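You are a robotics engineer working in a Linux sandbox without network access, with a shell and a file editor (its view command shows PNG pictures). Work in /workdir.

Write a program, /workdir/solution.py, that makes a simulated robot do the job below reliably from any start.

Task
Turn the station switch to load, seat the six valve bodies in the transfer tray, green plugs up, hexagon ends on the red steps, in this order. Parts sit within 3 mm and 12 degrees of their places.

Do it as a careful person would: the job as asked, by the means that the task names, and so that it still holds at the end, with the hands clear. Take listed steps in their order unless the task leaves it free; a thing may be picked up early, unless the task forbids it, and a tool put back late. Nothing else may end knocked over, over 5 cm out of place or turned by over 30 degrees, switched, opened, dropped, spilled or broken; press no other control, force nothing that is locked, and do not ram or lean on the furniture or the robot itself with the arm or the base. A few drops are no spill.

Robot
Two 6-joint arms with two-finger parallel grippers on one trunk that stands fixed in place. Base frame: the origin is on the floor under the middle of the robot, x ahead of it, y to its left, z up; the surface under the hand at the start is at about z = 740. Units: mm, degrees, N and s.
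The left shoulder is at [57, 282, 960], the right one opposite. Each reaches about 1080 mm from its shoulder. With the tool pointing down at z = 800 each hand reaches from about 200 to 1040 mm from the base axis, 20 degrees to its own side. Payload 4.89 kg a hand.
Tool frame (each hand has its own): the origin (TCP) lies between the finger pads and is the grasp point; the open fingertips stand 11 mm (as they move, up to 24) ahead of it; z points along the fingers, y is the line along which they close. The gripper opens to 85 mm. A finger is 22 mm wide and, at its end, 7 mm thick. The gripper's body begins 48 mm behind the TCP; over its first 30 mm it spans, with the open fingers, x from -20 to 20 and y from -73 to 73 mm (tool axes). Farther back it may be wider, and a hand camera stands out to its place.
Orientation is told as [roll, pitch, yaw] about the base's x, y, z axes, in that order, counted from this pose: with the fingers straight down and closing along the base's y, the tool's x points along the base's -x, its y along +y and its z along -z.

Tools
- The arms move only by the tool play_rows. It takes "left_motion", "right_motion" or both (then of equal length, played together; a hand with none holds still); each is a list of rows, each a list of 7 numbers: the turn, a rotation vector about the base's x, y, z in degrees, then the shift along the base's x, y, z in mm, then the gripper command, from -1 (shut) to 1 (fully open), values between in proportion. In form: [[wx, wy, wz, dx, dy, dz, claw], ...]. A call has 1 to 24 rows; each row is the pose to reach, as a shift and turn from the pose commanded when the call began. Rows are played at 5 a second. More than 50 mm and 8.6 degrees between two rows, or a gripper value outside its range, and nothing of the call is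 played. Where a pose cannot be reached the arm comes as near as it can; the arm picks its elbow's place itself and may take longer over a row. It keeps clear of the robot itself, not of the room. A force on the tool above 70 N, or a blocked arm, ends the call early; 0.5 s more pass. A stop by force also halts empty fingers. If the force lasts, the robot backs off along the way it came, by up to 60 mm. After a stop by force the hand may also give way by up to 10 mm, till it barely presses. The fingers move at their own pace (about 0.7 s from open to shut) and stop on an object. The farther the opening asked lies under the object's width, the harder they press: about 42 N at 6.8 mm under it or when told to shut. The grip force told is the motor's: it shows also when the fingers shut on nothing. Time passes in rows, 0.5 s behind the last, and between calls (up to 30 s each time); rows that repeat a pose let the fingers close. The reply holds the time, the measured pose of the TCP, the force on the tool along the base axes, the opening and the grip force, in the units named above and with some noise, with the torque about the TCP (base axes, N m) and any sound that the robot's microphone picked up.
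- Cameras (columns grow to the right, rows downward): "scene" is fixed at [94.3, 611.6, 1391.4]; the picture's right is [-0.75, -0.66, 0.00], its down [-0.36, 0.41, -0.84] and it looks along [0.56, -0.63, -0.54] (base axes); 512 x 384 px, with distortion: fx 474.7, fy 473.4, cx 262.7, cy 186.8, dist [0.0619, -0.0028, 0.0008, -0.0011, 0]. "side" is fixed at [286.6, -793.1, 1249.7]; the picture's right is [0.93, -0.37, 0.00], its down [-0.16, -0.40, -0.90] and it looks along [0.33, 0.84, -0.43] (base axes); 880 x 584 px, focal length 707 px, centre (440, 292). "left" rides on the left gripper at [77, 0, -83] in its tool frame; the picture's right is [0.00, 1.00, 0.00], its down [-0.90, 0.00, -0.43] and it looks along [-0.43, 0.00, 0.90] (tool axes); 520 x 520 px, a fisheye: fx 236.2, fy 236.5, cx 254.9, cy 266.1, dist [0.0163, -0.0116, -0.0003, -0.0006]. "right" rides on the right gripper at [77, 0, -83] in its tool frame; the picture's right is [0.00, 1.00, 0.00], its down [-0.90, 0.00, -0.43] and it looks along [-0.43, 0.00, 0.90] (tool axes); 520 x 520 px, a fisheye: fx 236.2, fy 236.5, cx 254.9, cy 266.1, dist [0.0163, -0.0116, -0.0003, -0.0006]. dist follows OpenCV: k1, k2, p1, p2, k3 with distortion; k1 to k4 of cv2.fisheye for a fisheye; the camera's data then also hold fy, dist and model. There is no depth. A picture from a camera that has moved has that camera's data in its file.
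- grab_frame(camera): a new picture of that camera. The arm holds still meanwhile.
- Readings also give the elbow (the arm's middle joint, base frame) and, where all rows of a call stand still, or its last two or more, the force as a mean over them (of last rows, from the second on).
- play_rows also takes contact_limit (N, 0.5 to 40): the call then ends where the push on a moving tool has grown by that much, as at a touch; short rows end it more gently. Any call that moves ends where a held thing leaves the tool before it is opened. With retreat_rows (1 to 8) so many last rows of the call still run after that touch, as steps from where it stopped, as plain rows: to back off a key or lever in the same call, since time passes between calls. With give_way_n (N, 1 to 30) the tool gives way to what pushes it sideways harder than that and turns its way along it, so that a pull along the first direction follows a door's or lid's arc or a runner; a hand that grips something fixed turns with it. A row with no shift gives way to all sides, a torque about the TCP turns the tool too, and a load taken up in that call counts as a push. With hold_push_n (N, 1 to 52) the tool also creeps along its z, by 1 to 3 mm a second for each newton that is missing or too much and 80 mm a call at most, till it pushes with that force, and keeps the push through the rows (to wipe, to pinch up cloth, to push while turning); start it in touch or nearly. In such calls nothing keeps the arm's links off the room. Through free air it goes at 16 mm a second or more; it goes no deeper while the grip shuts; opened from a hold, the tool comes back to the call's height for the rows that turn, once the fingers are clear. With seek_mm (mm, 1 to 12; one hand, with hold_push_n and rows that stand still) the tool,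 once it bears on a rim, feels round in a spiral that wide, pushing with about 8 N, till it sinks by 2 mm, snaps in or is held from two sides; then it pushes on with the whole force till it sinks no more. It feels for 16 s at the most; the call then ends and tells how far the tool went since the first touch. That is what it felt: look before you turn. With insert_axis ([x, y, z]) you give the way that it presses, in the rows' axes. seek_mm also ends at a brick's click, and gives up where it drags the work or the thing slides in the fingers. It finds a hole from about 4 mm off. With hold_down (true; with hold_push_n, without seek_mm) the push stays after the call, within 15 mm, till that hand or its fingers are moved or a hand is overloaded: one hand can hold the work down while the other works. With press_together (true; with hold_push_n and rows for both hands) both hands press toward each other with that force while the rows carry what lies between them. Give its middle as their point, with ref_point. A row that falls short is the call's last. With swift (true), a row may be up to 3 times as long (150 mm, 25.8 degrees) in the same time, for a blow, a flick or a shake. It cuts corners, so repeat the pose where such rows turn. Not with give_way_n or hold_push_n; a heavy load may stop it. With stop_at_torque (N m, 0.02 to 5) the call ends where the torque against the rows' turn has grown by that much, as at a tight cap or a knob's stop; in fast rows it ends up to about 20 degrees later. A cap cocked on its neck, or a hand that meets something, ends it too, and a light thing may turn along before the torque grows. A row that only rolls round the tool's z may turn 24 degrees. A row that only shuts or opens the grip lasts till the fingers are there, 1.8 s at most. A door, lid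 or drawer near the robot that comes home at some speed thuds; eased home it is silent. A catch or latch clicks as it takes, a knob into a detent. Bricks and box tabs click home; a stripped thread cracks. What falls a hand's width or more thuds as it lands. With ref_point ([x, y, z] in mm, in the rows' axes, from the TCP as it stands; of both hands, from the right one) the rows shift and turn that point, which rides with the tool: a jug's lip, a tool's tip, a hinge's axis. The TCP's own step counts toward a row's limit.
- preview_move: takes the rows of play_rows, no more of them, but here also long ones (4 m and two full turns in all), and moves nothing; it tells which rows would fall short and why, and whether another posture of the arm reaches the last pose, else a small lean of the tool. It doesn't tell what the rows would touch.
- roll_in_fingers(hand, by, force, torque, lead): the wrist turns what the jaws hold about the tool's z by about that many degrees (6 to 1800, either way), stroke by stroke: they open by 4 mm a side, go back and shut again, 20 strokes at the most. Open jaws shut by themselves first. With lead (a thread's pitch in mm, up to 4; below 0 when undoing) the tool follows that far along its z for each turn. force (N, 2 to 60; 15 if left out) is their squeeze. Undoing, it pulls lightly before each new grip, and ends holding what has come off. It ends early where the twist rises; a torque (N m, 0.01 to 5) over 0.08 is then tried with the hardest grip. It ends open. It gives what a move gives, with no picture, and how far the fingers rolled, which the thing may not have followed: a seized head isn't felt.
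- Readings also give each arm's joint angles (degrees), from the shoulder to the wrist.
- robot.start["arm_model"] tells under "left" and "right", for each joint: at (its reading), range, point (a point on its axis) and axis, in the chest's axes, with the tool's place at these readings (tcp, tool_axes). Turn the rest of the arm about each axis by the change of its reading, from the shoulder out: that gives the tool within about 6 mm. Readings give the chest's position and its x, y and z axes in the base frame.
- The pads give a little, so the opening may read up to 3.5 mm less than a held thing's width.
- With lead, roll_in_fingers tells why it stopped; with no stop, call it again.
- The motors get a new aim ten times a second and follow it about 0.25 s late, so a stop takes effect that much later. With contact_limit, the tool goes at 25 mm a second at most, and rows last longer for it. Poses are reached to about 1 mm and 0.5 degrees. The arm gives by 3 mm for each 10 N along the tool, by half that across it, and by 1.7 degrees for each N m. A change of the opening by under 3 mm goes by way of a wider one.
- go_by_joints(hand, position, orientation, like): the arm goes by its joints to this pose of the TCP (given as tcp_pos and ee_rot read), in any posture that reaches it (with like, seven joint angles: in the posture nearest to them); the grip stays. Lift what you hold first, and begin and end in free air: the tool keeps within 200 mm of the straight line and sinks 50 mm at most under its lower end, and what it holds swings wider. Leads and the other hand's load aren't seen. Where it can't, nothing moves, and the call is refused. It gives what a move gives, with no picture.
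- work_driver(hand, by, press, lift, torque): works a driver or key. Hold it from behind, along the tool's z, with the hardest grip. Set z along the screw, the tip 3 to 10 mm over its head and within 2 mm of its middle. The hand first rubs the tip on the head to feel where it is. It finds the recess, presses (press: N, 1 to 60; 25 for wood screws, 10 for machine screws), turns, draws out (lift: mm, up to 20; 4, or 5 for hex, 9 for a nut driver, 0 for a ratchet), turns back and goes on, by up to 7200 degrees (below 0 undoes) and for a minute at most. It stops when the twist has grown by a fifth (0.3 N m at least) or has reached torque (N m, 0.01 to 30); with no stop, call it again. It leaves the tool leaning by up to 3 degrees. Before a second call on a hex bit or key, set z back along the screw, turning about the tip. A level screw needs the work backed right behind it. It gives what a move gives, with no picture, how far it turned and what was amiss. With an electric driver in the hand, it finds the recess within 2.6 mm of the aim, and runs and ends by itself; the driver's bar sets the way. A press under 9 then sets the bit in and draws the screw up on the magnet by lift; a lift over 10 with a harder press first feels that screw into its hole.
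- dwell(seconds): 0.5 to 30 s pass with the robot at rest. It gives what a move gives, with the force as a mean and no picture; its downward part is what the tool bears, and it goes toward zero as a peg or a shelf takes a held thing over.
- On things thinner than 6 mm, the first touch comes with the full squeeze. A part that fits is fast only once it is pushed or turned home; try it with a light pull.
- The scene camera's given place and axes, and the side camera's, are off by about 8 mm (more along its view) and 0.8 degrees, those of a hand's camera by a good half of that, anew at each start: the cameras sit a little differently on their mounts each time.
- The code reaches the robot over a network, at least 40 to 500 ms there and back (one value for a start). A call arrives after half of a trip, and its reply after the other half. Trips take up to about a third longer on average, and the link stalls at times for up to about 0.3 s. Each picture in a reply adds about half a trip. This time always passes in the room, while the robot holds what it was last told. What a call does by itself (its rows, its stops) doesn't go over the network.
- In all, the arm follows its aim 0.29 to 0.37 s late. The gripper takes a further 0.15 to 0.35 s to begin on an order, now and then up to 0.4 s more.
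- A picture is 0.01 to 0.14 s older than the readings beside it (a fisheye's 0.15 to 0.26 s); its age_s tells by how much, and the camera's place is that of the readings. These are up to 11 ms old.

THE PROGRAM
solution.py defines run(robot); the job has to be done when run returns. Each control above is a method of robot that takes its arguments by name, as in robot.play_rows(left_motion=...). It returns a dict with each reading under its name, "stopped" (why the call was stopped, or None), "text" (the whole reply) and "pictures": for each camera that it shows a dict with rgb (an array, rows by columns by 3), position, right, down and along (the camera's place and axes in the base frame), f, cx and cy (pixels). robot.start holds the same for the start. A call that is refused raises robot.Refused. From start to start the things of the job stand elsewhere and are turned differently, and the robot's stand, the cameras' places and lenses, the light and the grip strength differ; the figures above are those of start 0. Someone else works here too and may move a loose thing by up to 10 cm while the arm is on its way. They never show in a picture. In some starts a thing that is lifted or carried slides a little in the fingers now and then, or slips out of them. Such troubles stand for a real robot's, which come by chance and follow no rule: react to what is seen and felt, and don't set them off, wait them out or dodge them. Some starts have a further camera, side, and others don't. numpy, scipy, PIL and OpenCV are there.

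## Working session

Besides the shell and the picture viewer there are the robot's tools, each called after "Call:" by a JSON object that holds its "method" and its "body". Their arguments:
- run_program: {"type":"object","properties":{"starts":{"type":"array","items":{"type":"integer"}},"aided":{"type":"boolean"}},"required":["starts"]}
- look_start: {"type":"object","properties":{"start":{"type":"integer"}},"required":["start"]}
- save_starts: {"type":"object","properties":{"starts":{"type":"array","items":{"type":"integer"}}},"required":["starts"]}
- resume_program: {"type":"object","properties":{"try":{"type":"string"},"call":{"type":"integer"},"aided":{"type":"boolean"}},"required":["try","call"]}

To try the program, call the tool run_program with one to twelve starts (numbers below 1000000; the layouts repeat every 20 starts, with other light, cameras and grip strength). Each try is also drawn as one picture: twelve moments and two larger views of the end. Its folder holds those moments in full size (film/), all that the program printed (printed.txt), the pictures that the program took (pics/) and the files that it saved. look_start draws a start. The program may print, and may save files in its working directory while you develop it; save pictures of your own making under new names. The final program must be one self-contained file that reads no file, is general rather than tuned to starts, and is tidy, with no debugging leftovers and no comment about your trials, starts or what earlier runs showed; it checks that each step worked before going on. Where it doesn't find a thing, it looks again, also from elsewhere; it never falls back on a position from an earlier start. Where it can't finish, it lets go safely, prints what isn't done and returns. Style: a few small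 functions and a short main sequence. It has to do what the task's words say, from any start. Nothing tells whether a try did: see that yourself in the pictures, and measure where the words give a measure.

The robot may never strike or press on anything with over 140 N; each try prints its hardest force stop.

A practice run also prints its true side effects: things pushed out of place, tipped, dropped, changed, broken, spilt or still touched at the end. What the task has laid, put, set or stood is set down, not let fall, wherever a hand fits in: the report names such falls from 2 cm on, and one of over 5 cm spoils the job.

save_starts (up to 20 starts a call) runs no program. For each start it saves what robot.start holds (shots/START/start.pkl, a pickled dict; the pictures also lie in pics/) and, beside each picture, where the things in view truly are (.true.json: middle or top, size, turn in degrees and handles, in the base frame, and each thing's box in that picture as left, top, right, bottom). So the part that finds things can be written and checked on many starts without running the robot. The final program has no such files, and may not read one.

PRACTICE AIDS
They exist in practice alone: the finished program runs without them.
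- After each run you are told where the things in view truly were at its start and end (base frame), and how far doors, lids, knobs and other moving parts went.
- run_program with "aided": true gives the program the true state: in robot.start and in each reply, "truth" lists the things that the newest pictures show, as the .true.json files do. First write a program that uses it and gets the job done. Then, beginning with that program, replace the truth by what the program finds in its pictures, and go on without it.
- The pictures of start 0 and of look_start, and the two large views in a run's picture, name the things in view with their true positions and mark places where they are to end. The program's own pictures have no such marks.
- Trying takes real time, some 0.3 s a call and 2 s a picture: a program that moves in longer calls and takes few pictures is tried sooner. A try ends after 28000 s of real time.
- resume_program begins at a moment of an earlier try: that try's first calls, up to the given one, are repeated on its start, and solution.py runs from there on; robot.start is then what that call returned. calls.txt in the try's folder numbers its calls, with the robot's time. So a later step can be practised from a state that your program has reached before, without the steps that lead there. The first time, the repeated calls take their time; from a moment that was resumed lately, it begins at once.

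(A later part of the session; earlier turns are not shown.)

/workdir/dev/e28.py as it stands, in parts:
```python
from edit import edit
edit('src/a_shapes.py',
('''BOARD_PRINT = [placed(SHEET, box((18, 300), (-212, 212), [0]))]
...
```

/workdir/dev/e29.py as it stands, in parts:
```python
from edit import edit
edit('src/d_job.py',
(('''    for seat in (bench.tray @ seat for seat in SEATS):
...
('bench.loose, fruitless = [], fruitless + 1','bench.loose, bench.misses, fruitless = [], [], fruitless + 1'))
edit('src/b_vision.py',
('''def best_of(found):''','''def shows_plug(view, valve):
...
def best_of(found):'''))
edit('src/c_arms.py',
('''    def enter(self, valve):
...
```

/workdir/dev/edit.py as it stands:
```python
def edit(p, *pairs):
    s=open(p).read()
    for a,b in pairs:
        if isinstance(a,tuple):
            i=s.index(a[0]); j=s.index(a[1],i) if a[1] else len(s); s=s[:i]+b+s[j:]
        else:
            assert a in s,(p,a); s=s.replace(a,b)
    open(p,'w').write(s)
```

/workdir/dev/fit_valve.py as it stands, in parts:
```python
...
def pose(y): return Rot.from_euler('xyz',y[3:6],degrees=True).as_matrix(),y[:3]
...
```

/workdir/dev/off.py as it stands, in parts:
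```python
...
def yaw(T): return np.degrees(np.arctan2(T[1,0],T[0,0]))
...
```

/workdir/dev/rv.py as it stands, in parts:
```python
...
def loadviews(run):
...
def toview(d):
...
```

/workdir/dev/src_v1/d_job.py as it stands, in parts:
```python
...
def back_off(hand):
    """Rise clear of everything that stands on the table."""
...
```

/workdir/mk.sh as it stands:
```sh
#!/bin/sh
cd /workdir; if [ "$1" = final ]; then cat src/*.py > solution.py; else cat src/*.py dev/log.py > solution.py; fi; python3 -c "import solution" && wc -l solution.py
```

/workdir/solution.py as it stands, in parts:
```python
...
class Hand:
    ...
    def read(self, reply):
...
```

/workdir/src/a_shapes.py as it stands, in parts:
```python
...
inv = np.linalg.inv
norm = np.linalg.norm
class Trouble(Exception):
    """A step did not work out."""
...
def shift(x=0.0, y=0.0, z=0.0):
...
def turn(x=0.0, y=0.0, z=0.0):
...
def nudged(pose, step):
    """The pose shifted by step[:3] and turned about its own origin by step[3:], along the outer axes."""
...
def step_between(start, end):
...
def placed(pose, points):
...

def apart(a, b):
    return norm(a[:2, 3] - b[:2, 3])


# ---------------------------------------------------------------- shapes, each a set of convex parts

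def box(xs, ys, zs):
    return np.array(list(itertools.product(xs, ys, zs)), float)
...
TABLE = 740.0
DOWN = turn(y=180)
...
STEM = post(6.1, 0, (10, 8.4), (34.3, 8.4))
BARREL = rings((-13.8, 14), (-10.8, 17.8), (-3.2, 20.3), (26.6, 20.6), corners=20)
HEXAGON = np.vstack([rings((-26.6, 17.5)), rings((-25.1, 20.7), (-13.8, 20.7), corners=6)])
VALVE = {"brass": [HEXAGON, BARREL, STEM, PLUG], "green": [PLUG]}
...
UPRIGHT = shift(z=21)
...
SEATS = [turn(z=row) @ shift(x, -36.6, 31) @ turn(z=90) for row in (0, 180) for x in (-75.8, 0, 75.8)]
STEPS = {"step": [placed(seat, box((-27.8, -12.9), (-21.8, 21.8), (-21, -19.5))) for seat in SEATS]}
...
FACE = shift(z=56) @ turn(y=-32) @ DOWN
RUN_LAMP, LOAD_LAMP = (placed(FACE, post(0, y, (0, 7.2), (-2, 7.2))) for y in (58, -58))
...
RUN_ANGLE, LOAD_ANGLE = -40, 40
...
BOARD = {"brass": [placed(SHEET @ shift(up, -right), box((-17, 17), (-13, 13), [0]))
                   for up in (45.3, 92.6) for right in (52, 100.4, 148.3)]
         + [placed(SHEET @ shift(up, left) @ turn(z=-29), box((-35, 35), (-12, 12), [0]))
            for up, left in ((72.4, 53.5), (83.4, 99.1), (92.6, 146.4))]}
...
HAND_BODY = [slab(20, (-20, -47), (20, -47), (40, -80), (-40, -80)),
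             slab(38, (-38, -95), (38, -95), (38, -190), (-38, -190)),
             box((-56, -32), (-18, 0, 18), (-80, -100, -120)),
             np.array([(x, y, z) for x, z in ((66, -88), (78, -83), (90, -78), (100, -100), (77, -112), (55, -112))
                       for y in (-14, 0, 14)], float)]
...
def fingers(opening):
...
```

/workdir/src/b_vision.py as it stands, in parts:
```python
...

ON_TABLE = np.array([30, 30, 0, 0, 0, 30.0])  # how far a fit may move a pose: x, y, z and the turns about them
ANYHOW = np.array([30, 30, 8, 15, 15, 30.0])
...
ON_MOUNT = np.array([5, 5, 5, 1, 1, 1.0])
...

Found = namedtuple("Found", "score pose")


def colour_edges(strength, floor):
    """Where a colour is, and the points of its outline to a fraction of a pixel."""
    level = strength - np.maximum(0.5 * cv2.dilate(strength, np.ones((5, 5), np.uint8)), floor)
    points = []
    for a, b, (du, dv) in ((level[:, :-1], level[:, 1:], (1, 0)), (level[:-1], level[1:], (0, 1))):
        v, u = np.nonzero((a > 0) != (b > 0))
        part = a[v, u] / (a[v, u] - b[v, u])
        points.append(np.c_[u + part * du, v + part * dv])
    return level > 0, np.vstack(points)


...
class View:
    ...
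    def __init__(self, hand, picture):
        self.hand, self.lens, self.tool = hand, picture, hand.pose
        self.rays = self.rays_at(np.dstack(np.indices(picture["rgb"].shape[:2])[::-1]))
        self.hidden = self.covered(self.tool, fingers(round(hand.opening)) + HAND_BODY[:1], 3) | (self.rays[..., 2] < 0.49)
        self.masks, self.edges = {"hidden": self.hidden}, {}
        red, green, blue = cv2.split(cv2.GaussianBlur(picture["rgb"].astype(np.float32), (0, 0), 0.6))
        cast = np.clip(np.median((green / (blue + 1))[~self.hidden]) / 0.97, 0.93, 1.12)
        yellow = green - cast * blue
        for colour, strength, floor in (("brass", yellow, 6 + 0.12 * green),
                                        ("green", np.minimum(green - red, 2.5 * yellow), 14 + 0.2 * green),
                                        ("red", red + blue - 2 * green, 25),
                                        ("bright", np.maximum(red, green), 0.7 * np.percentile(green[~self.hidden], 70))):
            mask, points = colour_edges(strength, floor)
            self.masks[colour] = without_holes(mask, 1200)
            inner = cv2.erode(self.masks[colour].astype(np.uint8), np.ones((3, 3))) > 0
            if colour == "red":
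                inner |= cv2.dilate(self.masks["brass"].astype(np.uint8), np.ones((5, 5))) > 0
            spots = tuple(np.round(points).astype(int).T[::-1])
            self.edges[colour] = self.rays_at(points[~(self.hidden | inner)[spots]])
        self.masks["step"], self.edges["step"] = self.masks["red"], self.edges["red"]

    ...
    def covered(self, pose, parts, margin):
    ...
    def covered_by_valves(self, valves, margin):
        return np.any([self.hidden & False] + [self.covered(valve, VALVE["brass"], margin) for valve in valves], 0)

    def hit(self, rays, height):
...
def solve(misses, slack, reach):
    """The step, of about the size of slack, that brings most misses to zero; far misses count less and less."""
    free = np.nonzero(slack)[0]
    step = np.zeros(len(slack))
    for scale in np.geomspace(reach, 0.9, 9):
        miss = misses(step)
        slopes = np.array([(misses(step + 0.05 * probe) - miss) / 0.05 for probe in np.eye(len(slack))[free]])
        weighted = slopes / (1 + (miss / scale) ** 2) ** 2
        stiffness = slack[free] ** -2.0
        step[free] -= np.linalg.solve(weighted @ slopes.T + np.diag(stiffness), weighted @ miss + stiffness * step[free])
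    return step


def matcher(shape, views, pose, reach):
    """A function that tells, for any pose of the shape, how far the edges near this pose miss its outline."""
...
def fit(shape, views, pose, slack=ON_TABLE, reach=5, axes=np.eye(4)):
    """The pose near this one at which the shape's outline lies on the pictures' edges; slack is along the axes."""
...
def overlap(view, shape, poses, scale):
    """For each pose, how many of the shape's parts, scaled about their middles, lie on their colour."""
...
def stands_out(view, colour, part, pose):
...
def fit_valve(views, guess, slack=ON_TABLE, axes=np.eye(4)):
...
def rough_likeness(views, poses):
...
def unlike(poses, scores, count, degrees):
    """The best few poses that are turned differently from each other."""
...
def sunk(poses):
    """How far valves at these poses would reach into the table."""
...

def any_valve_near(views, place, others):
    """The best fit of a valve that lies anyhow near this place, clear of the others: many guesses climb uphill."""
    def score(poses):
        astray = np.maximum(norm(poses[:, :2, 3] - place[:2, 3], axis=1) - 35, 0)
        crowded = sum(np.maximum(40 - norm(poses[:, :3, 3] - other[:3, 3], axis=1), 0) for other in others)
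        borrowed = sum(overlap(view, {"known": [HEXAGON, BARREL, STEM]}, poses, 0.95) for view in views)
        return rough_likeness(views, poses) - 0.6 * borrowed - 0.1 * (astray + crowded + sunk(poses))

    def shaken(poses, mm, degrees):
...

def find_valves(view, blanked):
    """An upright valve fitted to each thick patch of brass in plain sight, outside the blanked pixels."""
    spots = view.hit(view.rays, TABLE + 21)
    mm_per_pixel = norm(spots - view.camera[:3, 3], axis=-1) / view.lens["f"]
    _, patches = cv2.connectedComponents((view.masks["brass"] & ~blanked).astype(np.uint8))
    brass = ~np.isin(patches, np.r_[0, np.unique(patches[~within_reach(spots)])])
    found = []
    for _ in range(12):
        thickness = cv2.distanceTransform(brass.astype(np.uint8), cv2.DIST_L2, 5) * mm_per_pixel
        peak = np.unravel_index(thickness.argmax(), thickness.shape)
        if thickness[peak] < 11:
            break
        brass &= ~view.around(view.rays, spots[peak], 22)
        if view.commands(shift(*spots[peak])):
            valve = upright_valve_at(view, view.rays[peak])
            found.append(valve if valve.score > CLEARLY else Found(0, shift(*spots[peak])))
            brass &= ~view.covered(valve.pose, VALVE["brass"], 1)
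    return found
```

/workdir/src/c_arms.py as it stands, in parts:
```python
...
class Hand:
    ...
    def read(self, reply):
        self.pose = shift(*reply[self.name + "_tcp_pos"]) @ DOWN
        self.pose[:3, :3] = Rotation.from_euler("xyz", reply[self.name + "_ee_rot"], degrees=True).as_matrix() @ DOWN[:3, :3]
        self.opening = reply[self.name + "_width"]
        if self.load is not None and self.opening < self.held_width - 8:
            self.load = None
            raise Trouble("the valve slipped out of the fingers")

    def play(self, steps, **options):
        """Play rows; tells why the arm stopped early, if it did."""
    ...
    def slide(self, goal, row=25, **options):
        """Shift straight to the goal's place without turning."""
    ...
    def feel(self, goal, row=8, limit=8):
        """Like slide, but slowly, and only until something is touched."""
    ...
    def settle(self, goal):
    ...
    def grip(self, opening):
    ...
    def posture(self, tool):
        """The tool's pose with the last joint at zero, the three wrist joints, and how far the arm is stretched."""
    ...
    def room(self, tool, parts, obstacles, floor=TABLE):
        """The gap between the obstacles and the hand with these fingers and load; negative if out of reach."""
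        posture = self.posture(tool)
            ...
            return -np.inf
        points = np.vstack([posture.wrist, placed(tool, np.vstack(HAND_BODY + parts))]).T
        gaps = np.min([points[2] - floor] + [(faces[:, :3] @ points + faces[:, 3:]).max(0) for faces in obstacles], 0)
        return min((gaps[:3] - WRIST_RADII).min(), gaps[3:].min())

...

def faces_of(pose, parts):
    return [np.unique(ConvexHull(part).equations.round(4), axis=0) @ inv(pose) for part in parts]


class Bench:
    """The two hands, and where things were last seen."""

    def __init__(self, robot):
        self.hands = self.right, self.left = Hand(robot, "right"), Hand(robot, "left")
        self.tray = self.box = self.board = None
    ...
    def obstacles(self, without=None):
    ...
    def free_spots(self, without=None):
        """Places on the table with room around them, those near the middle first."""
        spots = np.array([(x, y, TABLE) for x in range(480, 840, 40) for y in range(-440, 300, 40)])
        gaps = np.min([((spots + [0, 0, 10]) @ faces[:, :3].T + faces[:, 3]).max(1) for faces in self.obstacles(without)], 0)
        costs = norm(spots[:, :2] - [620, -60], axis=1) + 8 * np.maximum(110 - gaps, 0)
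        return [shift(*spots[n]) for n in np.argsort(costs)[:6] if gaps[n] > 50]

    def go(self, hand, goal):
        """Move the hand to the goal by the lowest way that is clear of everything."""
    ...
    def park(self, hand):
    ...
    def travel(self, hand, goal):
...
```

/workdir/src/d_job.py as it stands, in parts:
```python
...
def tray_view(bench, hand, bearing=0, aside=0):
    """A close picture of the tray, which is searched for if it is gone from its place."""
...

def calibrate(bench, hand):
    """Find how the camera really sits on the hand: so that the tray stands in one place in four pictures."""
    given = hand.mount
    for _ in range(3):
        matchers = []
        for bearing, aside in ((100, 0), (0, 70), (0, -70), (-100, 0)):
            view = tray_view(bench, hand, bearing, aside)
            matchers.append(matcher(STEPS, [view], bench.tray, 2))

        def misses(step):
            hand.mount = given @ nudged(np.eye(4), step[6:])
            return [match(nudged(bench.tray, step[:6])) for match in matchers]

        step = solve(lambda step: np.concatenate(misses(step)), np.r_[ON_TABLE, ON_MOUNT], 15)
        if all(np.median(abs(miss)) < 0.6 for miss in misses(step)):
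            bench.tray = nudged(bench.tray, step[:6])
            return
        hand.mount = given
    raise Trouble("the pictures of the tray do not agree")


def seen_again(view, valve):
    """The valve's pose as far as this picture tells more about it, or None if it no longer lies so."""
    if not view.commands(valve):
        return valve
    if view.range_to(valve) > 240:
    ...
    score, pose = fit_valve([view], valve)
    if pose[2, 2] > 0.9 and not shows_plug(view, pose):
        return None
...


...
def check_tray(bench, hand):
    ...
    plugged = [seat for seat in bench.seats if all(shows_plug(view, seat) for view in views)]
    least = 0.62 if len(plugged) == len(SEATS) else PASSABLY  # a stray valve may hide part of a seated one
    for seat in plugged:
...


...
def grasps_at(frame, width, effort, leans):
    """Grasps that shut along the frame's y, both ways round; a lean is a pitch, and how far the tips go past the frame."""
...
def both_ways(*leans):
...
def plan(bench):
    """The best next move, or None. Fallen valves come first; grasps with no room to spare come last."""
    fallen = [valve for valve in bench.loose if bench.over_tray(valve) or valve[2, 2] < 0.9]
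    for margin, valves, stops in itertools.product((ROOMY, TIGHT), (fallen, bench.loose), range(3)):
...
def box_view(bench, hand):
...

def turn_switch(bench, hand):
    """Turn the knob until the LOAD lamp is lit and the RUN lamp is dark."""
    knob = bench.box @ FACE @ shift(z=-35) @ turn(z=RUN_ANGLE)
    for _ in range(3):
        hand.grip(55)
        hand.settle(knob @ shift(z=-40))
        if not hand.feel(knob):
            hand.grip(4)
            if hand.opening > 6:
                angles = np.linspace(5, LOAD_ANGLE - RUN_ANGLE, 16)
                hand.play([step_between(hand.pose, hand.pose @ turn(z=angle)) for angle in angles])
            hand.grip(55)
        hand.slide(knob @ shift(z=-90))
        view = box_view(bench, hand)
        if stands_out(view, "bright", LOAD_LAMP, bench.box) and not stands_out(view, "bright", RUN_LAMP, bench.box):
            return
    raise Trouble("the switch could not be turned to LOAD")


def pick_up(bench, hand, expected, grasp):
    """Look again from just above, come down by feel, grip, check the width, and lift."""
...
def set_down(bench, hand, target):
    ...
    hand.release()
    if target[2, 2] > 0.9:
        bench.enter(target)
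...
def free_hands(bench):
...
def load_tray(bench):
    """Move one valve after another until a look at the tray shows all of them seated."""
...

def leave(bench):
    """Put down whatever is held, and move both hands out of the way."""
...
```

View /workdir/m.png

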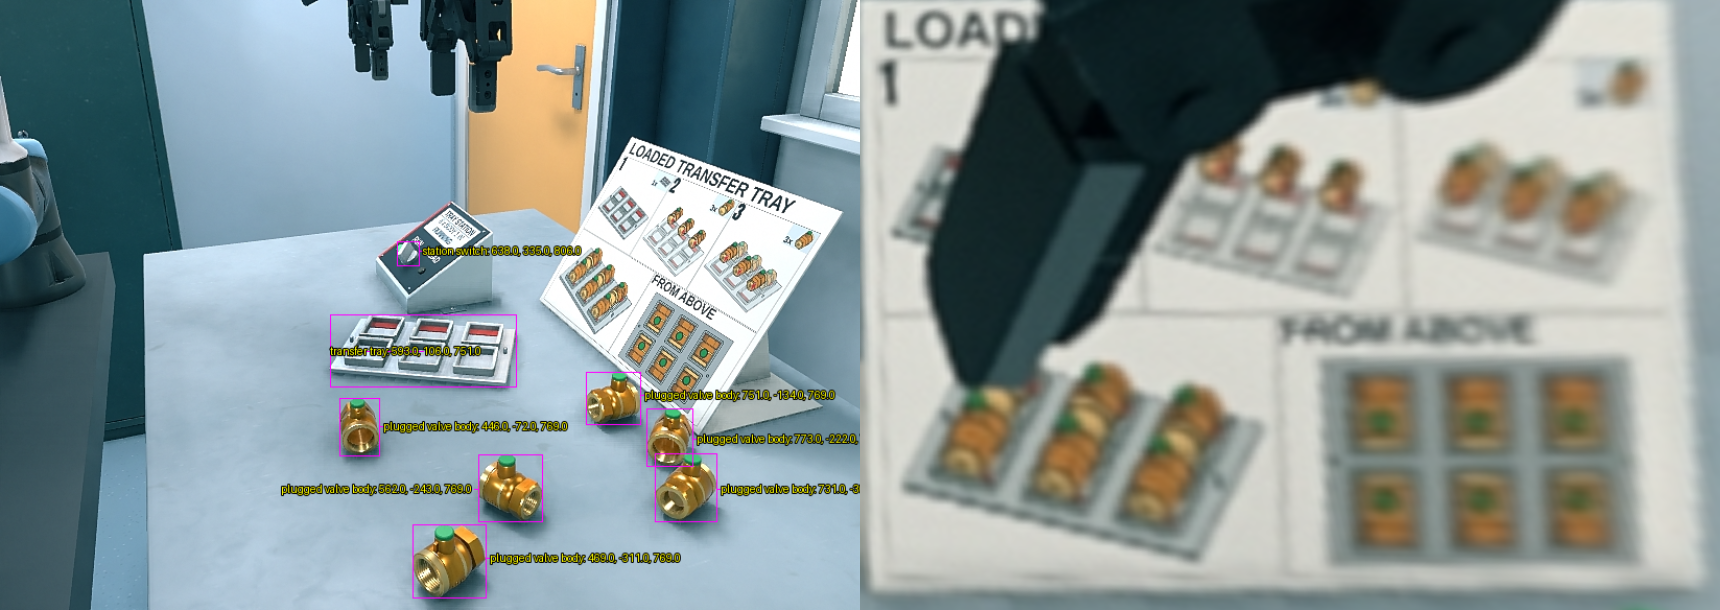

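```bash
cd /workdir && cat > dev/e30.py <<'EOF'
from edit import edit
edit('src/d_job.py',
(('def calibrate(bench, hand):','def seen_again'),'''def calibrate(bench, hand):
    """Find how the camera really sits on the hand: so that the tray stands in one place in four pictures."""
    def misses(step):
        hand.mount = given @ nudged(np.eye(4), step[6:])
        return [match(nudged(bench.tray, step[:6])) for match in matchers]

    given, matchers = hand.mount, []
    for bearing, aside in ((100, 0), (0, 70), (0, -70), (-100, 0)):
        view = tray_view(bench, hand, bearing, aside)
        matchers.append(matcher(STEPS, [view], bench.tray, 2))
    best = solve(lambda step: np.concatenate(misses(step)), np.r_[ON_TABLE, ON_MOUNT], 15)
    if not all(np.median(abs(miss)) < 0.6 for miss in misses(best)):
        hand.mount = given
        raise Trouble("the pictures of the tray do not agree")
    bench.tray = nudged(bench.tray, best[:6])


'''),
(('def turn_switch(bench, hand):','def pick_up'),'''def turn_switch(bench, hand):
    """Turn the knob, and see that the LOAD lamp is lit and the RUN lamp is dark."""
    knob = bench.box @ FACE @ shift(z=-35) @ turn(z=RUN_ANGLE)
    hand.grip(55)
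    bench.travel(hand, knob @ shift(z=-90))
    hand.settle(knob @ shift(z=-40))
    if not hand.feel(knob):
        hand.grip(4)
        if hand.opening > 6:
            angles = np.linspace(5, LOAD_ANGLE - RUN_ANGLE, 16)
            hand.play([step_between(hand.pose, hand.pose @ turn(z=angle)) for angle in angles])
        hand.grip(55)
    hand.slide(knob @ shift(z=-90))
    view = box_view(bench, hand)
    if stands_out(view, "bright", RUN_LAMP, bench.box) or not stands_out(view, "bright", LOAD_LAMP, bench.box):
        raise Trouble("the switch is not at LOAD")


'''),
(('def leave(bench):',None),'''def persist(step, bench, hand):
    """Give a step three tries."""
    for _ in range(2):
        try:
            return step(bench, hand)
        except Trouble as trouble:
            print("Trying again:", trouble)
            hand.back_off()
    return step(bench, hand)


def leave(bench):
    """Put down whatever is held, and move both hands out of the way."""
    with contextlib.suppress(Trouble):
        free_hands(bench)
    for hand in bench.hands:
        with contextlib.suppress(Trouble):
            bench.park(hand)


def run(robot):
    bench = Bench(robot)
    try:
        views = persist(find_station, bench, bench.left)
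        persist(calibrate, bench, bench.left)
        bench.board = fit(BOARD, views, bench.board)
        persist(measure_box, bench, bench.left)
        persist(turn_switch, bench, bench.left)
        print("The switch is at LOAD.")
        persist(calibrate, bench, bench.right)
        load_tray(bench)
        print("All six valves are seated.")
    except Trouble as trouble:
        print(f"Not done: {trouble}; {len(SEATS) - len(bench.seated)} of the valves are not seated.")
    leave(bench)
'''))
EOF
python3 dev/e30.py; cat src/*.py | awk 'length>120{print NR": "length": "$0}'
```

```text
102: 122: TOPPLED = [UPRIGHT @ turn(x=roll) for roll in (60, -60, 112, -112)] + [shift(z=27) @ turn(y=pitch) for pitch in (90, -90)]
162: 138: INSET = {"brass": 0.35, "green": 0.15, "red": 0.3, "step": 0.3, "bright": 0}  # pixels by which a colour ends short of its thing's outline
203: 123:         self.hidden = self.covered(self.tool, fingers(round(hand.opening)) + HAND_BODY[:1], 3) | (self.rays[..., 2] < 0.49)
211: 122:                                         ("bright", np.maximum(red, green), 0.7 * np.percentile(green[~self.hidden], 70))):
292: 121:         step[free] -= np.linalg.solve(weighted @ slopes.T + np.diag(stiffness), weighted @ miss + stiffness * step[free])
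436: 128:         moved[:, :3, :3] = Rotation.from_rotvec(chance.normal(0, degrees, (len(poses), 3)), True).as_matrix() @ poses[:, :3, :3]
508: 125:         self.pose[:3, :3] = Rotation.from_euler("xyz", reply[self.name + "_ee_rot"], degrees=True).as_matrix() @ DOWN[:3, :3]
673: 125:         gaps = np.min([((spots + [0, 0, 10]) @ faces[:, :3].T + faces[:, 3]).max(1) for faces in self.obstacles(without)], 0)
704: 126:         for tilt, distance in sorted(itertools.product(range(0, 50, 8), (150, 190, 230, 300)), key=lambda c: 3 * c[0] + c[1]):
854: 123:     """Grasps that shut along the frame's y, both ways round; a lean is a pitch, and how far the tips go past the frame."""
867: 130:     yield from grasps_at(turn(z=90), 54, 4, both_ways(*[(pitch, 7) for pitch in (0, 18, 35, 50, 62, 76, 90, 112, 126, 140, 160)]))
```

```bash
cd /workdir && cat > dev/e31.py <<'EOF'
from edit import edit
edit('src/a_shapes.py',
('''TOPPLED = [UPRIGHT @ turn(x=roll) for roll in (60, -60, 112, -112)] + [shift(z=27) @ turn(y=pitch) for pitch in (90, -90)]
''','''TOPPLED = [*(UPRIGHT @ turn(x=roll) for roll in (60, -60, 112, -112)),
           *(shift(z=27) @ turn(y=pitch) for pitch in (90, -90))]
'''),
('''def apart(a, b):
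    return norm(a[:2, 3] - b[:2, 3])
''','''def apart(a, b):
    return norm(a[:2, 3] - b[:2, 3])


def upright(pose):
    return pose[2, 2] > 0.9
'''))
edit('src/b_vision.py',
(('ON_TABLE = np.array','Found = named'),'''# How far a fit may move a pose: along x, y and z, and about them.
ON_TABLE = np.array([30, 30, 0, 0, 0, 30.0])
ANYHOW = np.array([30, 30, 8, 15, 15, 30.0])
IN_GRIP = np.array([8, 0, 4, 0, 20, 0.0])
NEARLY = np.array([1, 1, 0, 0, 0, 0.5])
ON_MOUNT = np.array([5, 5, 5, 1, 1, 1.0])

# The pixels by which a colour ends short of its thing's outline.
INSET = {"brass": 0.35, "green": 0.15, "red": 0.3, "step": 0.3, "bright": 0}

# How well a fitted valve explains its pictures.
CLEARLY, WELL, PASSABLY = 0.74, 0.62, 0.45

'''),
(('        self.hidden = self.covered','            mask, points = colour_edges'),'''        self.hidden = self.covered(self.tool, fingers(round(hand.opening)) + HAND_BODY[:1], 3)
        self.hidden |= self.rays[..., 2] < 0.49
        self.masks, self.edges = {"hidden": self.hidden}, {}
        for colour, strength, floor in colours(picture["rgb"], ~self.hidden):
'''),
('''def colour_edges(strength, floor):''','''def colours(rgb, seen):
    """For each colour: its name, its strength in each pixel, and the least strength that counts."""
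    red, green, blue = cv2.split(cv2.GaussianBlur(rgb.astype(np.float32), (0, 0), 0.6))
    cast = np.clip(np.median((green / (blue + 1))[seen]) / 0.97, 0.93, 1.12)
    yellow = green - cast * blue
    yield "brass", yellow, 6 + 0.12 * green
    yield "green", np.minimum(green - red, 2.5 * yellow), 14 + 0.2 * green
    yield "red", red + blue - 2 * green, 25
    yield "bright", np.maximum(red, green), 0.7 * np.percentile(green[seen], 70)


def colour_edges(strength, floor):'''),
('''        stiffness = slack[free] ** -2.0
        step[free] -= np.linalg.solve(weighted @ slopes.T + np.diag(stiffness), weighted @ miss + stiffness * step[free])
''','''        step[free] -= np.linalg.solve(weighted @ slopes.T + springs, weighted @ miss + springs @ step[free])
'''),
('''    step = np.zeros(len(slack))
''','''    step, springs = np.zeros(len(slack)), np.diag(slack[free] ** -2.0)
'''),
(('def any_valve_near','def find_valves'),'''def climbed(score, middle):
    """Many poses, scattered about the middle at first, after each has climbed uphill by random steps."""
    def shaken(poses, mm, degrees):
        turns = Rotation.from_rotvec(chance.normal(0, degrees, (len(poses), 3)), degrees=True).as_matrix()
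        moved = poses.copy()
        moved[:, :3, :3] = turns @ poses[:, :3, :3]
        moved[:, :3, 3] += chance.normal(0, mm, (len(poses), 3))
        return moved

    chance = np.random.default_rng(0)
    poses = shaken(np.tile(middle, (400, 1, 1)), 10, 180)
    scores = score(poses)
    for mm in np.geomspace(8, 0.7, 70):
        tried = shaken(poses, mm, 3 * mm)
        better = (marks := score(tried)) > scores
        poses[better], scores[better] = tried[better], marks[better]
    return poses


def any_valve_near(views, place, others):
    """The best fit of a valve that lies anyhow near this place, clear of the others."""
    def score(poses):
        astray = np.maximum(norm(poses[:, :2, 3] - place[:2, 3], axis=1) - 35, 0)
        crowded = sum(np.maximum(40 - norm(poses[:, :3, 3] - other[:3, 3], axis=1), 0) for other in others)
        borrowed = sum(overlap(view, {"others": [HEXAGON, BARREL, STEM]}, poses, 0.95) for view in views)
        return rough_likeness(views, poses) - 0.6 * borrowed - 0.1 * (astray + crowded + sunk(poses))

    def merit(valve):
        on_outline = abs(misses(valve.pose)) < 1
        return valve.score + on_outline.sum() / (1 + len(on_outline)) - 0.05 * sunk(valve.pose)

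    def fitted(poses):
        return [fit_valve(views, guess, ANYHOW) for guess in unlike(poses, score(poses), 8, 30)]

    for view in views:
        view.masks["others"] = view.covered_by_valves(others, 0)
    guesses = climbed(score, shift(*place[:2, 3], TABLE + 30))
    misses = matcher(VALVE, views, guesses[score(guesses).argmax()], 12)
    best = max(fitted(guesses), key=merit)
    turned = np.array([best.pose @ turn(z=flip) @ turn(x=roll) for flip in (0, 180) for roll in range(0, 360, 20)])
    return max([best] + fitted(turned), key=merit)


'''),
('''        return np.any([self.hidden & False] + [self.covered(valve, VALVE["brass"], margin) for valve in valves], 0)
''','''        masks = [self.covered(valve, VALVE["brass"], margin) for valve in valves]
        return np.any([np.zeros_like(self.hidden)] + masks, 0)
'''))
edit('src/c_arms.py',
('''        self.pose = shift(*reply[self.name + "_tcp_pos"]) @ DOWN
        self.pose[:3, :3] = Rotation.from_euler("xyz", reply[self.name + "_ee_rot"], degrees=True).as_matrix() @ DOWN[:3, :3]
''','''        roll, pitch, yaw = reply[self.name + "_ee_rot"]
        self.pose = shift(*reply[self.name + "_tcp_pos"]) @ turn(z=yaw) @ turn(y=pitch) @ turn(x=roll) @ DOWN
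'''),
('''        spots = np.array([(x, y, TABLE) for x in range(480, 840, 40) for y in range(-440, 300, 40)])
        gaps = np.min([((spots + [0, 0, 10]) @ faces[:, :3].T + faces[:, 3]).max(1) for faces in self.obstacles(without)], 0)
''','''        spots = box(range(480, 840, 40), range(-440, 300, 40), [TABLE])
        gaps = gaps_to(self.obstacles(without), spots + [0, 0, 10])
'''),
('''        points = np.vstack([posture.wrist, placed(tool, np.vstack(HAND_BODY + parts))]).T
        gaps = np.min([points[2] - floor] + [(faces[:, :3] @ points + faces[:, 3:]).max(0) for faces in obstacles], 0)
''','''        points = np.vstack([posture.wrist, placed(tool, np.vstack(HAND_BODY + parts))])
        gaps = np.minimum(gaps_to(obstacles, points), points[:, 2] - floor)
'''),
('''def faces_of(pose, parts):
    return [np.unique(ConvexHull(part).equations.round(4), axis=0) @ inv(pose) for part in parts]
''','''def faces_of(pose, parts):
    """Obstacles: for each convex part, the planes that bound it."""
    return [np.unique(ConvexHull(part).equations.round(4), axis=0) @ inv(pose) for part in parts]


def gaps_to(obstacles, points):
    """How far each point is from the nearest obstacle, negative inside."""
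    return np.min([(faces[:, :3] @ points.T + faces[:, 3:]).max(0) for faces in obstacles], 0)
'''),
('''        for tilt, distance in sorted(itertools.product(range(0, 50, 8), (150, 190, 230, 300)), key=lambda c: 3 * c[0] + c[1]):
''','''        stands = itertools.product(range(0, 50, 8), (150, 190, 230, 300))
        for tilt, distance in sorted(stands, key=lambda stand: 3 * stand[0] + stand[1]):
'''))
edit('src/d_job.py',
('''    """Grasps that shut along the frame's y, both ways round; a lean is a pitch, and how far the tips go past the frame."""''',
'''    """Grasps that shut along the frame's y, both ways round; a lean is a pitch and how deep the fingertips go."""'''),
('''    yield from grasps_at(turn(z=90), 54, 4, both_ways(*[(pitch, 7) for pitch in (0, 18, 35, 50, 62, 76, 90, 112, 126, 140, 160)]))
''','''    for pitch in (0, 18, 35, 50, 62, 76, 90, 112, 126, 140, 160):
        yield from grasps_at(turn(z=90), 54, 4, both_ways((pitch, 7)))
'''),
('least = 0.62 if','least = WELL if'),
('if pose[2, 2] > 0.9 and not','if upright(pose) and not'),
('or valve[2, 2] < 0.9]','or not upright(valve)]'),
('if target[2, 2] > 0.9:','if upright(target):'))
EOF
python3 dev/e31.py; cat src/*.py | awk 'length>120{print NR": "length": "$0}'; ./mk.sh final; python3 -m pyflakes solution.py 2>&1 | head; python3 dev/t4.py | head -4; timeout 400 python3 dev/t10.py 023_start19
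```

```text
1184 solution.py
python3.13: No module named pyflakes
0  . . . . . . 8s
1  . . . . . . 6s
2  . . |l42/0 r14 S . . |r17/35 r44 S 6s
3  . . . . . . 4s
BAD 023_start19:35 0.48 e10.7 tilt 17/24 dy-81 12s                     ok  023_start19:46 0.55 e0.6 tilt 1/0 dy-1 13s
ok  023_start19:55 0.58 e0.4 tilt 1/0 dy-1 13s                         BAD 023_start19:61 0.49 e3.5 tilt 33/26 dy-63 13s
ok  023_start19:64 0.58 e0.3 tilt 1/0 dy-0 14s                         ok  023_start19:70 0.54 e0.7 tilt 1/0 dy-1 13s
ok  023_start19:82 0.86 e0.6 tilt 111/112 dy-0 13s                     ok  023_start19:85 0.59 e0.4 tilt 1/0 dy-0 14s
BAD 023_start19:103 0.48 e11.0 tilt 12/26 dy85 15s                     ok  023_start19:126 0.56 e0.3 tilt 1/0 dy-1 14s
ok  023_start19:157 0.76 e1.3 tilt 7/7 dy1 14s                         ok  023_start19:173 0.80 e0.5 tilt 90/90 dy-0 14s
ok  023_start19:181 0.80 e0.6 tilt 110/112 dy0 14s                     ok  023_start19:192 0.82 e0.9 tilt 49/49 dy-0 14s
ok  023_start19:217 0.88 e0.5 tilt 111/112 dy1 13s                     
```

```bash
cd /workdir && cat > dev/t31.py <<'EOF'
exec(open('dev/rv.py').read())
D=loadviews('023_start19')
for n in (35,52,61,79,103):
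    V=[toview(d) for d in D[n-2:n+1]]; place,others,old=D[n]['search']
    f=any_valve_near(V,place,list(others)+[shift(875.8,14.6,770.5)@turn(z=108.5)]); print(n,round(f.score,2),f.pose[:3,3],yaw(f.pose),np.degrees(np.arccos(f.pose[2,2])))
EOF
python3 dev/t31.py; ./mk.sh && cat dev/drop.py >> solution.py
```

```text
35 0.7 [831.92  11.01 779.68] -71.57474940191352 25.194930216255347
52 0.7 [832.31  11.23 779.71] -71.47403344967186 24.65348794086356
61 0.69 [832.18  10.09 779.74] -72.27242705353402 27.22578251564709
79 0.74 [832.56  10.12 780.04] -71.03475270481928 27.0035823752947
103 0.48 [843.55   1.62 778.14] 14.872466515409563 12.020165103119826
1276 solution.py
```

Call:
{"method": "run_program", "body": {"starts": [12,19,20,21,23,24], "aided": true}}

```text
start 12: the program ran to its end; ended at 1040 s after 422 calls; force stops 0; side effects: none; picture: runs/024_start12/film.png
truly, at the start (base frame, mm): station switch middle [688.0, 235.0, 806.0], turned to -40.0 degrees (shut -40.0, open 40.0); transfer tray middle [646.0, 29.0, 751.0], turned 174.0 degrees; plugged valve body middle [529.0, -233.0, 769.0], turned -42.0 degrees; plugged valve body middle [502.0, -390.0, 769.0], turned -82.0 degrees; plugged valve body middle [816.0, -421.0, 769.0], turned 125.0 degrees; plugged valve body middle [464.0, -53.0, 769.0], turned -104.0 degrees; plugged valve body middle [631.0, -239.0, 769.0], turned 91.0 degrees; plugged valve body middle [596.0, -375.0, 769.0], turned -66.0 degrees
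truly, at the end (base frame, mm): station switch middle [688.0, 235.0, 806.0], turned to 40.0 degrees (shut -40.0, open 40.0); transfer tray middle [646.0, 29.0, 751.0], turned 174.0 degrees; plugged valve body middle [726.0, 57.0, 779.0], turned -96.0 degrees; plugged valve body middle [566.0, 1.0, 779.0], turned 83.0 degrees; plugged valve body middle [717.0, -15.0, 779.0], turned 83.0 degrees; plugged valve body middle [651.0, 66.0, 779.0], turned -96.0 degrees; plugged valve body middle [574.0, 74.0, 779.0], turned -96.0 degrees; plugged valve body middle [641.0, -7.0, 779.0], turned 83.0 degrees
truly, parts that move: station switch turns from -40 (shut) to 40 (open) degrees: -40 at the start, -40 to 40 on the way, 40 at the end
The switch is at LOAD.
Looking again: dropped on purpose
Looking again: dropped on purpose
Looking again: dropped on purpose
Looking again: dropped on purpose
Looking again: dropped on purpose
All six valves are seated.

start 19: the program ran to its end; ended at 1075 s after 532 calls; force stops 0; side effects: none; picture: runs/024_start19/film.png
truly, at the start (base frame, mm): station switch middle [788.0, 285.0, 806.0], turned to -40.0 degrees (shut -40.0, open 40.0); transfer tray middle [788.0, 23.0, 751.0], turned -161.0 degrees; plugged valve body middle [740.0, -282.0, 769.0], turned -152.0 degrees; plugged valve body middle [654.0, -225.0, 769.0], turned -153.0 degrees; plugged valve body middle [840.0, -303.0, 769.0], turned -152.0 degrees; plugged valve body middle [873.0, -139.0, 769.0], turned 7.0 degrees; plugged valve body middle [771.0, -168.0, 769.0], turned 175.0 degrees; plugged valve body middle [925.0, -214.0, 769.0], turned -167.0 degrees
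truly, at the end (base frame, mm): station switch middle [788.0, 285.0, 806.0], turned to 40.0 degrees (shut -40.0, open 40.0); transfer tray middle [788.0, 23.0, 751.0], turned -161.0 degrees; plugged valve body middle [800.0, -11.0, 779.0], turned 109.0 degrees; plugged valve body middle [872.0, 14.0, 779.0], turned 109.0 degrees; plugged valve body middle [777.0, 58.0, 779.0], turned -71.0 degrees; plugged valve body middle [729.0, -37.0, 779.0], turned 109.0 degrees; plugged valve body middle [848.0, 83.0, 779.0], turned -71.0 degrees; plugged valve body middle [704.0, 32.0, 779.0], turned -71.0 degrees
truly, parts that move: station switch turns from -40 (shut) to 40 (open) degrees: -40 at the start, -40 to 40 on the way, 40 at the end
The switch is at LOAD.
Looking again: dropped on purpose
Looking again: dropped on purpose
Looking again: dropped on purpose
Looking again: dropped on purpose
Trying again: the valve cannot be put where it was meant to go
Looking again: dropped on purpose
All six valves are seated.

start 20: the program ran to its end; ended at 945 s after 460 calls; force stops 0; side effects: none; picture: runs/024_start20/film.png
truly, at the start (base frame, mm): station switch middle [638.0, 335.0, 806.0], turned to -40.0 degrees (shut -40.0, open 40.0); transfer tray middle [593.0, 106.0, 751.0], turned -30.0 degrees; plugged valve body middle [773.0, -222.0, 769.0], turned -136.0 degrees; plugged valve body middle [751.0, -134.0, 769.0], turned 3.0 degrees; plugged valve body middle [469.0, -311.0, 769.0], turned -158.0 degrees; plugged valve body middle [731.0, -307.0, 769.0], turned 25.0 degrees; plugged valve body middle [562.0, -243.0, 769.0], turned 117.0 degrees; plugged valve body middle [446.0, -72.0, 769.0], turned -99.0 degrees
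truly, at the end (base frame, mm): station switch middle [638.0, 335.0, 806.0], turned to 40.0 degrees (shut -40.0, open 40.0); transfer tray middle [593.0, 106.0, 751.0], turned -30.0 degrees; plugged valve body middle [574.0, 75.0, 779.0], turned 60.0 degrees; plugged valve body middle [678.0, 99.0, 779.0], turned -118.0 degrees; plugged valve body middle [509.0, 112.0, 779.0], turned 60.0 degrees; plugged valve body middle [611.0, 137.0, 779.0], turned -120.0 degrees; plugged valve body middle [545.0, 175.0, 779.0], turned -120.0 degrees; plugged valve body middle [640.0, 36.0, 779.0], turned 60.0 degrees
truly, parts that move: station switch turns from -40 (shut) to 40 (open) degrees: -40 at the start, -40 to 40 on the way, 40 at the end
The switch is at LOAD.
Looking again: dropped on purpose
Looking again: dropped on purpose
Looking again: dropped on purpose
Looking again: dropped on purpose
Looking again: dropped on purpose
All six valves are seated.

start 21: the program ran to its end; ended at 847 s after 395 calls; force stops 0; side effects: none; picture: runs/024_start21/film.png
truly, at the start (base frame, mm): station switch middle [638.0, 235.0, 806.0], turned to -40.0 degrees (shut -40.0, open 40.0); transfer tray middle [555.0, -71.0, 751.0], turned 17.0 degrees; plugged valve body middle [413.0, -244.0, 769.0], turned 1.0 degrees; plugged valve body middle [611.0, -405.0, 769.0], turned 170.0 degrees; plugged valve body middle [752.0, -303.0, 769.0], turned -91.0 degrees; plugged valve body middle [621.0, -322.0, 769.0], turned 96.0 degrees; plugged valve body middle [801.0, -367.0, 769.0], turned 180.0 degrees; plugged valve body middle [571.0, -522.0, 769.0], turned 123.0 degrees
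truly, at the end (base frame, mm): station switch middle [638.0, 235.0, 806.0], turned to 40.0 degrees (shut -40.0, open 40.0); transfer tray middle [555.0, -71.0, 751.0], turned 17.0 degrees; plugged valve body middle [639.0, -84.0, 779.0], turned 107.0 degrees; plugged valve body middle [618.0, -14.0, 779.0], turned -74.0 degrees; plugged valve body middle [492.0, -128.0, 779.0], turned 107.0 degrees; plugged valve body middle [471.0, -58.0, 779.0], turned -74.0 degrees; plugged valve body middle [567.0, -107.0, 779.0], turned 106.0 degrees; plugged valve body middle [544.0, -37.0, 779.0], turned -73.0 degrees
truly, parts that move: station switch turns from -40 (shut) to 40 (open) degrees: -40 at the start, -40 to 40 on the way, 40 at the end
The switch is at LOAD.
Looking again: dropped on purpose
Looking again: dropped on purpose
Looking again: dropped on purpose
Looking again: dropped on purpose
Looking again: dropped on purpose
All six valves are seated.

start 23: the program ran to its end; ended at 1161 s after 552 calls; force stops 0; side effects: none; picture: runs/024_start23/film.png
truly, at the start (base frame, mm): station switch middle [788.0, 285.0, 806.0], turned to -40.0 degrees (shut -40.0, open 40.0); transfer tray middle [694.0, 48.0, 751.0], turned 7.0 degrees; plugged valve body middle [700.0, -402.0, 769.0], turned 0.0 degrees; plugged valve body middle [802.0, -134.0, 769.0], turned -81.0 degrees; plugged valve body middle [690.0, -288.0, 769.0], turned -63.0 degrees; plugged valve body middle [906.0, -345.0, 769.0], turned 151.0 degrees; plugged valve body middle [694.0, -190.0, 769.0], turned -136.0 degrees; plugged valve body middle [905.0, -181.0, 769.0], turned -161.0 degrees
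truly, at the end (base frame, mm): station switch middle [788.0, 285.0, 806.0], turned to 40.0 degrees (shut -40.0, open 40.0); transfer tray middle [694.0, 48.0, 751.0], turned 7.0 degrees; plugged valve body middle [698.0, 12.0, 779.0], turned 97.0 degrees; plugged valve body middle [616.0, 76.0, 779.0], turned -83.0 degrees; plugged valve body middle [689.0, 84.0, 779.0], turned -83.0 degrees; plugged valve body middle [766.0, 94.0, 779.0], turned -84.0 degrees; plugged valve body middle [774.0, 22.0, 779.0], turned 97.0 degrees; plugged valve body middle [624.0, 3.0, 779.0], turned 97.0 degrees
truly, parts that move: station switch turns from -40 (shut) to 40 (open) degrees: -40 at the start, -40 to 40 on the way, 40 at the end
The switch is at LOAD.
Looking again: dropped on purpose
Looking again: dropped on purpose
Looking again: dropped on purpose
Looking again: dropped on purpose
Looking again: dropped on purpose
Trying again: the valve cannot be put where it was meant to go
Trying again: the valve cannot be put where it was meant to go
All six valves are seated.

start 24: the program ran to its end; ended at 2029 s after 927 calls; force stops 0; side effects: none; picture: runs/024_start24/film.png
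truly, at the start (base frame, mm): station switch middle [738.0, 235.0, 806.0], turned to -40.0 degrees (shut -40.0, open 40.0); transfer tray middle [757.0, -14.0, 751.0], turned 147.0 degrees; plugged valve body middle [501.0, -412.0, 769.0], turned 68.0 degrees; plugged valve body middle [683.0, -331.0, 769.0], turned 175.0 degrees; plugged valve body middle [673.0, -247.0, 769.0], turned -46.0 degrees; plugged valve body middle [819.0, -207.0, 769.0], turned -81.0 degrees; plugged valve body middle [739.0, -446.0, 769.0], turned -111.0 degrees; plugged valve body middle [830.0, -283.0, 769.0], turned 174.0 degrees
truly, at the end (base frame, mm): station switch middle [738.0, 235.0, 806.0], turned to 40.0 degrees (shut -40.0, open 40.0); transfer tray middle [757.0, -14.0, 751.0], turned 147.0 degrees; plugged valve body middle [674.0, -2.0, 779.0], turned 57.0 degrees; plugged valve body middle [777.0, 17.0, 779.0], turned -123.0 degrees; plugged valve body middle [801.0, -86.0, 779.0], turned 57.0 degrees; plugged valve body middle [841.0, -25.0, 779.0], turned -124.0 degrees; plugged valve body middle [738.0, -45.0, 779.0], turned 57.0 degrees; plugged valve body middle [714.0, 58.0, 779.0], turned -124.0 degrees
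truly, parts that move: station switch turns from -40 (shut) to 40 (open) degrees: -40 at the start, -40 to 40 on the way, 40 at the end
The switch is at LOAD.
Looking again: dropped on purpose
Looking again: the valve slipped out of the fingers
Looking again: the valve slipped out of the fingers
Looking again: dropped on purpose
Looking again: slipped out
Looking again: dropped on purpose
Looking again: dropped on purpose
Looking again: the valve slipped out of the fingers
Looking again: the valve slipped out of the fingers
Looking again: the valve slipped out of the fingers
Looking again: the valve slipped out of the fingers
Trying again: the valve cannot be put where it was meant to go
Trying again: the valve cannot be put where it was meant to go
Looking again: the valve slipped out of the fingers
Looking again: things do not lie as they did
All six valves are seated.
```

```bash
cd /workdir && ls runs/024_start24 && cat > dev/judge.py <<'EOF'
import sys,re,numpy as np
# lines: "start tx ty tyaw | x y z yaw ; ..." or the raw "truly, at the end" text
for line in sys.stdin:
    if not line.strip(): continue
    name,rest=line.split(':',1); N=np.array(re.findall(r'-?\d+\.?\d*',rest),float); tx,ty,ta=N[:3]; V=N[3:].reshape(-1,4)
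    c,s=np.cos(np.radians(ta)),np.sin(np.radians(ta))
    S=[(tx+c*k*x-s*k*-36.6,ty+s*k*x+c*k*-36.6,779,ta+90+(180 if k<0 else 0)) for k in(1,-1) for x in(-75.8,0,75.8)]
    S=np.array(S); idx=[np.linalg.norm(S[:,:3]-v[:3],axis=1).argmin() for v in V]
    d=np.linalg.norm(S[idx,:3]-V[:,:3],axis=1); a=abs((S[idx,3]-V[:,3]+180)%360-180)
    print(name,'OK ' if len(set(idx))==6 and d.max()<3 and a.max()<12 else 'BAD','mm',d.round(1),'deg',a.round())
EOF
python3 dev/judge.py <<'EOF'
12: 646 29 174; 726 57 779 -96; 566 1 779 83; 717 -15 779 83; 651 66 779 -96; 574 74 779 -96; 641 -7 779 83
19: 788 23 -161; 800 -11 779 109; 872 14 779 109; 777 58 779 -71; 729 -37 779 109; 848 83 779 -71; 704 32 779 -71
20: 593 106 -30; 574 75 779 60; 678 99 779 -118; 509 112 779 60; 611 137 779 -120; 545 175 779 -120; 640 36 779 60
21: 555 -71 17; 639 -84 779 107; 618 -14 779 -74; 492 -128 779 107; 471 -58 779 -74; 567 -107 779 106; 544 -37 779 -73
23: 694 48 7; 698 12 779 97; 616 76 779 -83; 689 84 779 -83; 766 94 779 -84; 774 22 779 97; 624 3 779 97
24: 757 -14 147; 674 -2 779 57; 777 17 779 -123; 801 -86 779 57; 841 -25 779 -124; 738 -45 779 57; 714 58 779 -124
EOF
```

```text
calls.txt
film
film.png
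log.txt
pics
printed.txt
solution.py
views.pkl
12 OK  mm [0.9 0.9 0.6 1.3 0.8 1.2] deg [0. 1. 1. 0. 0. 1.]
19 OK  mm [0.6 1.  1.  1.  0.8 1. ] deg [0. 0. 0. 0. 0. 0.]
20 OK  mm [1.  1.3 0.2 0.8 0.9 0.5] deg [0. 2. 0. 0. 0. 0.]
21 OK  mm [0.8 1.2 1.2 0.8 1.6 1. ] deg [0. 1. 0. 1. 1. 0.]
23 OK  mm [0.6 1.9 0.6 1.3 1.1 1. ] deg [0. 0. 0. 1. 0. 0.]
24 OK  mm [1.5 0.3 0.4 0.6 1.  0.6] deg [0. 0. 0. 1. 0. 1.]
```

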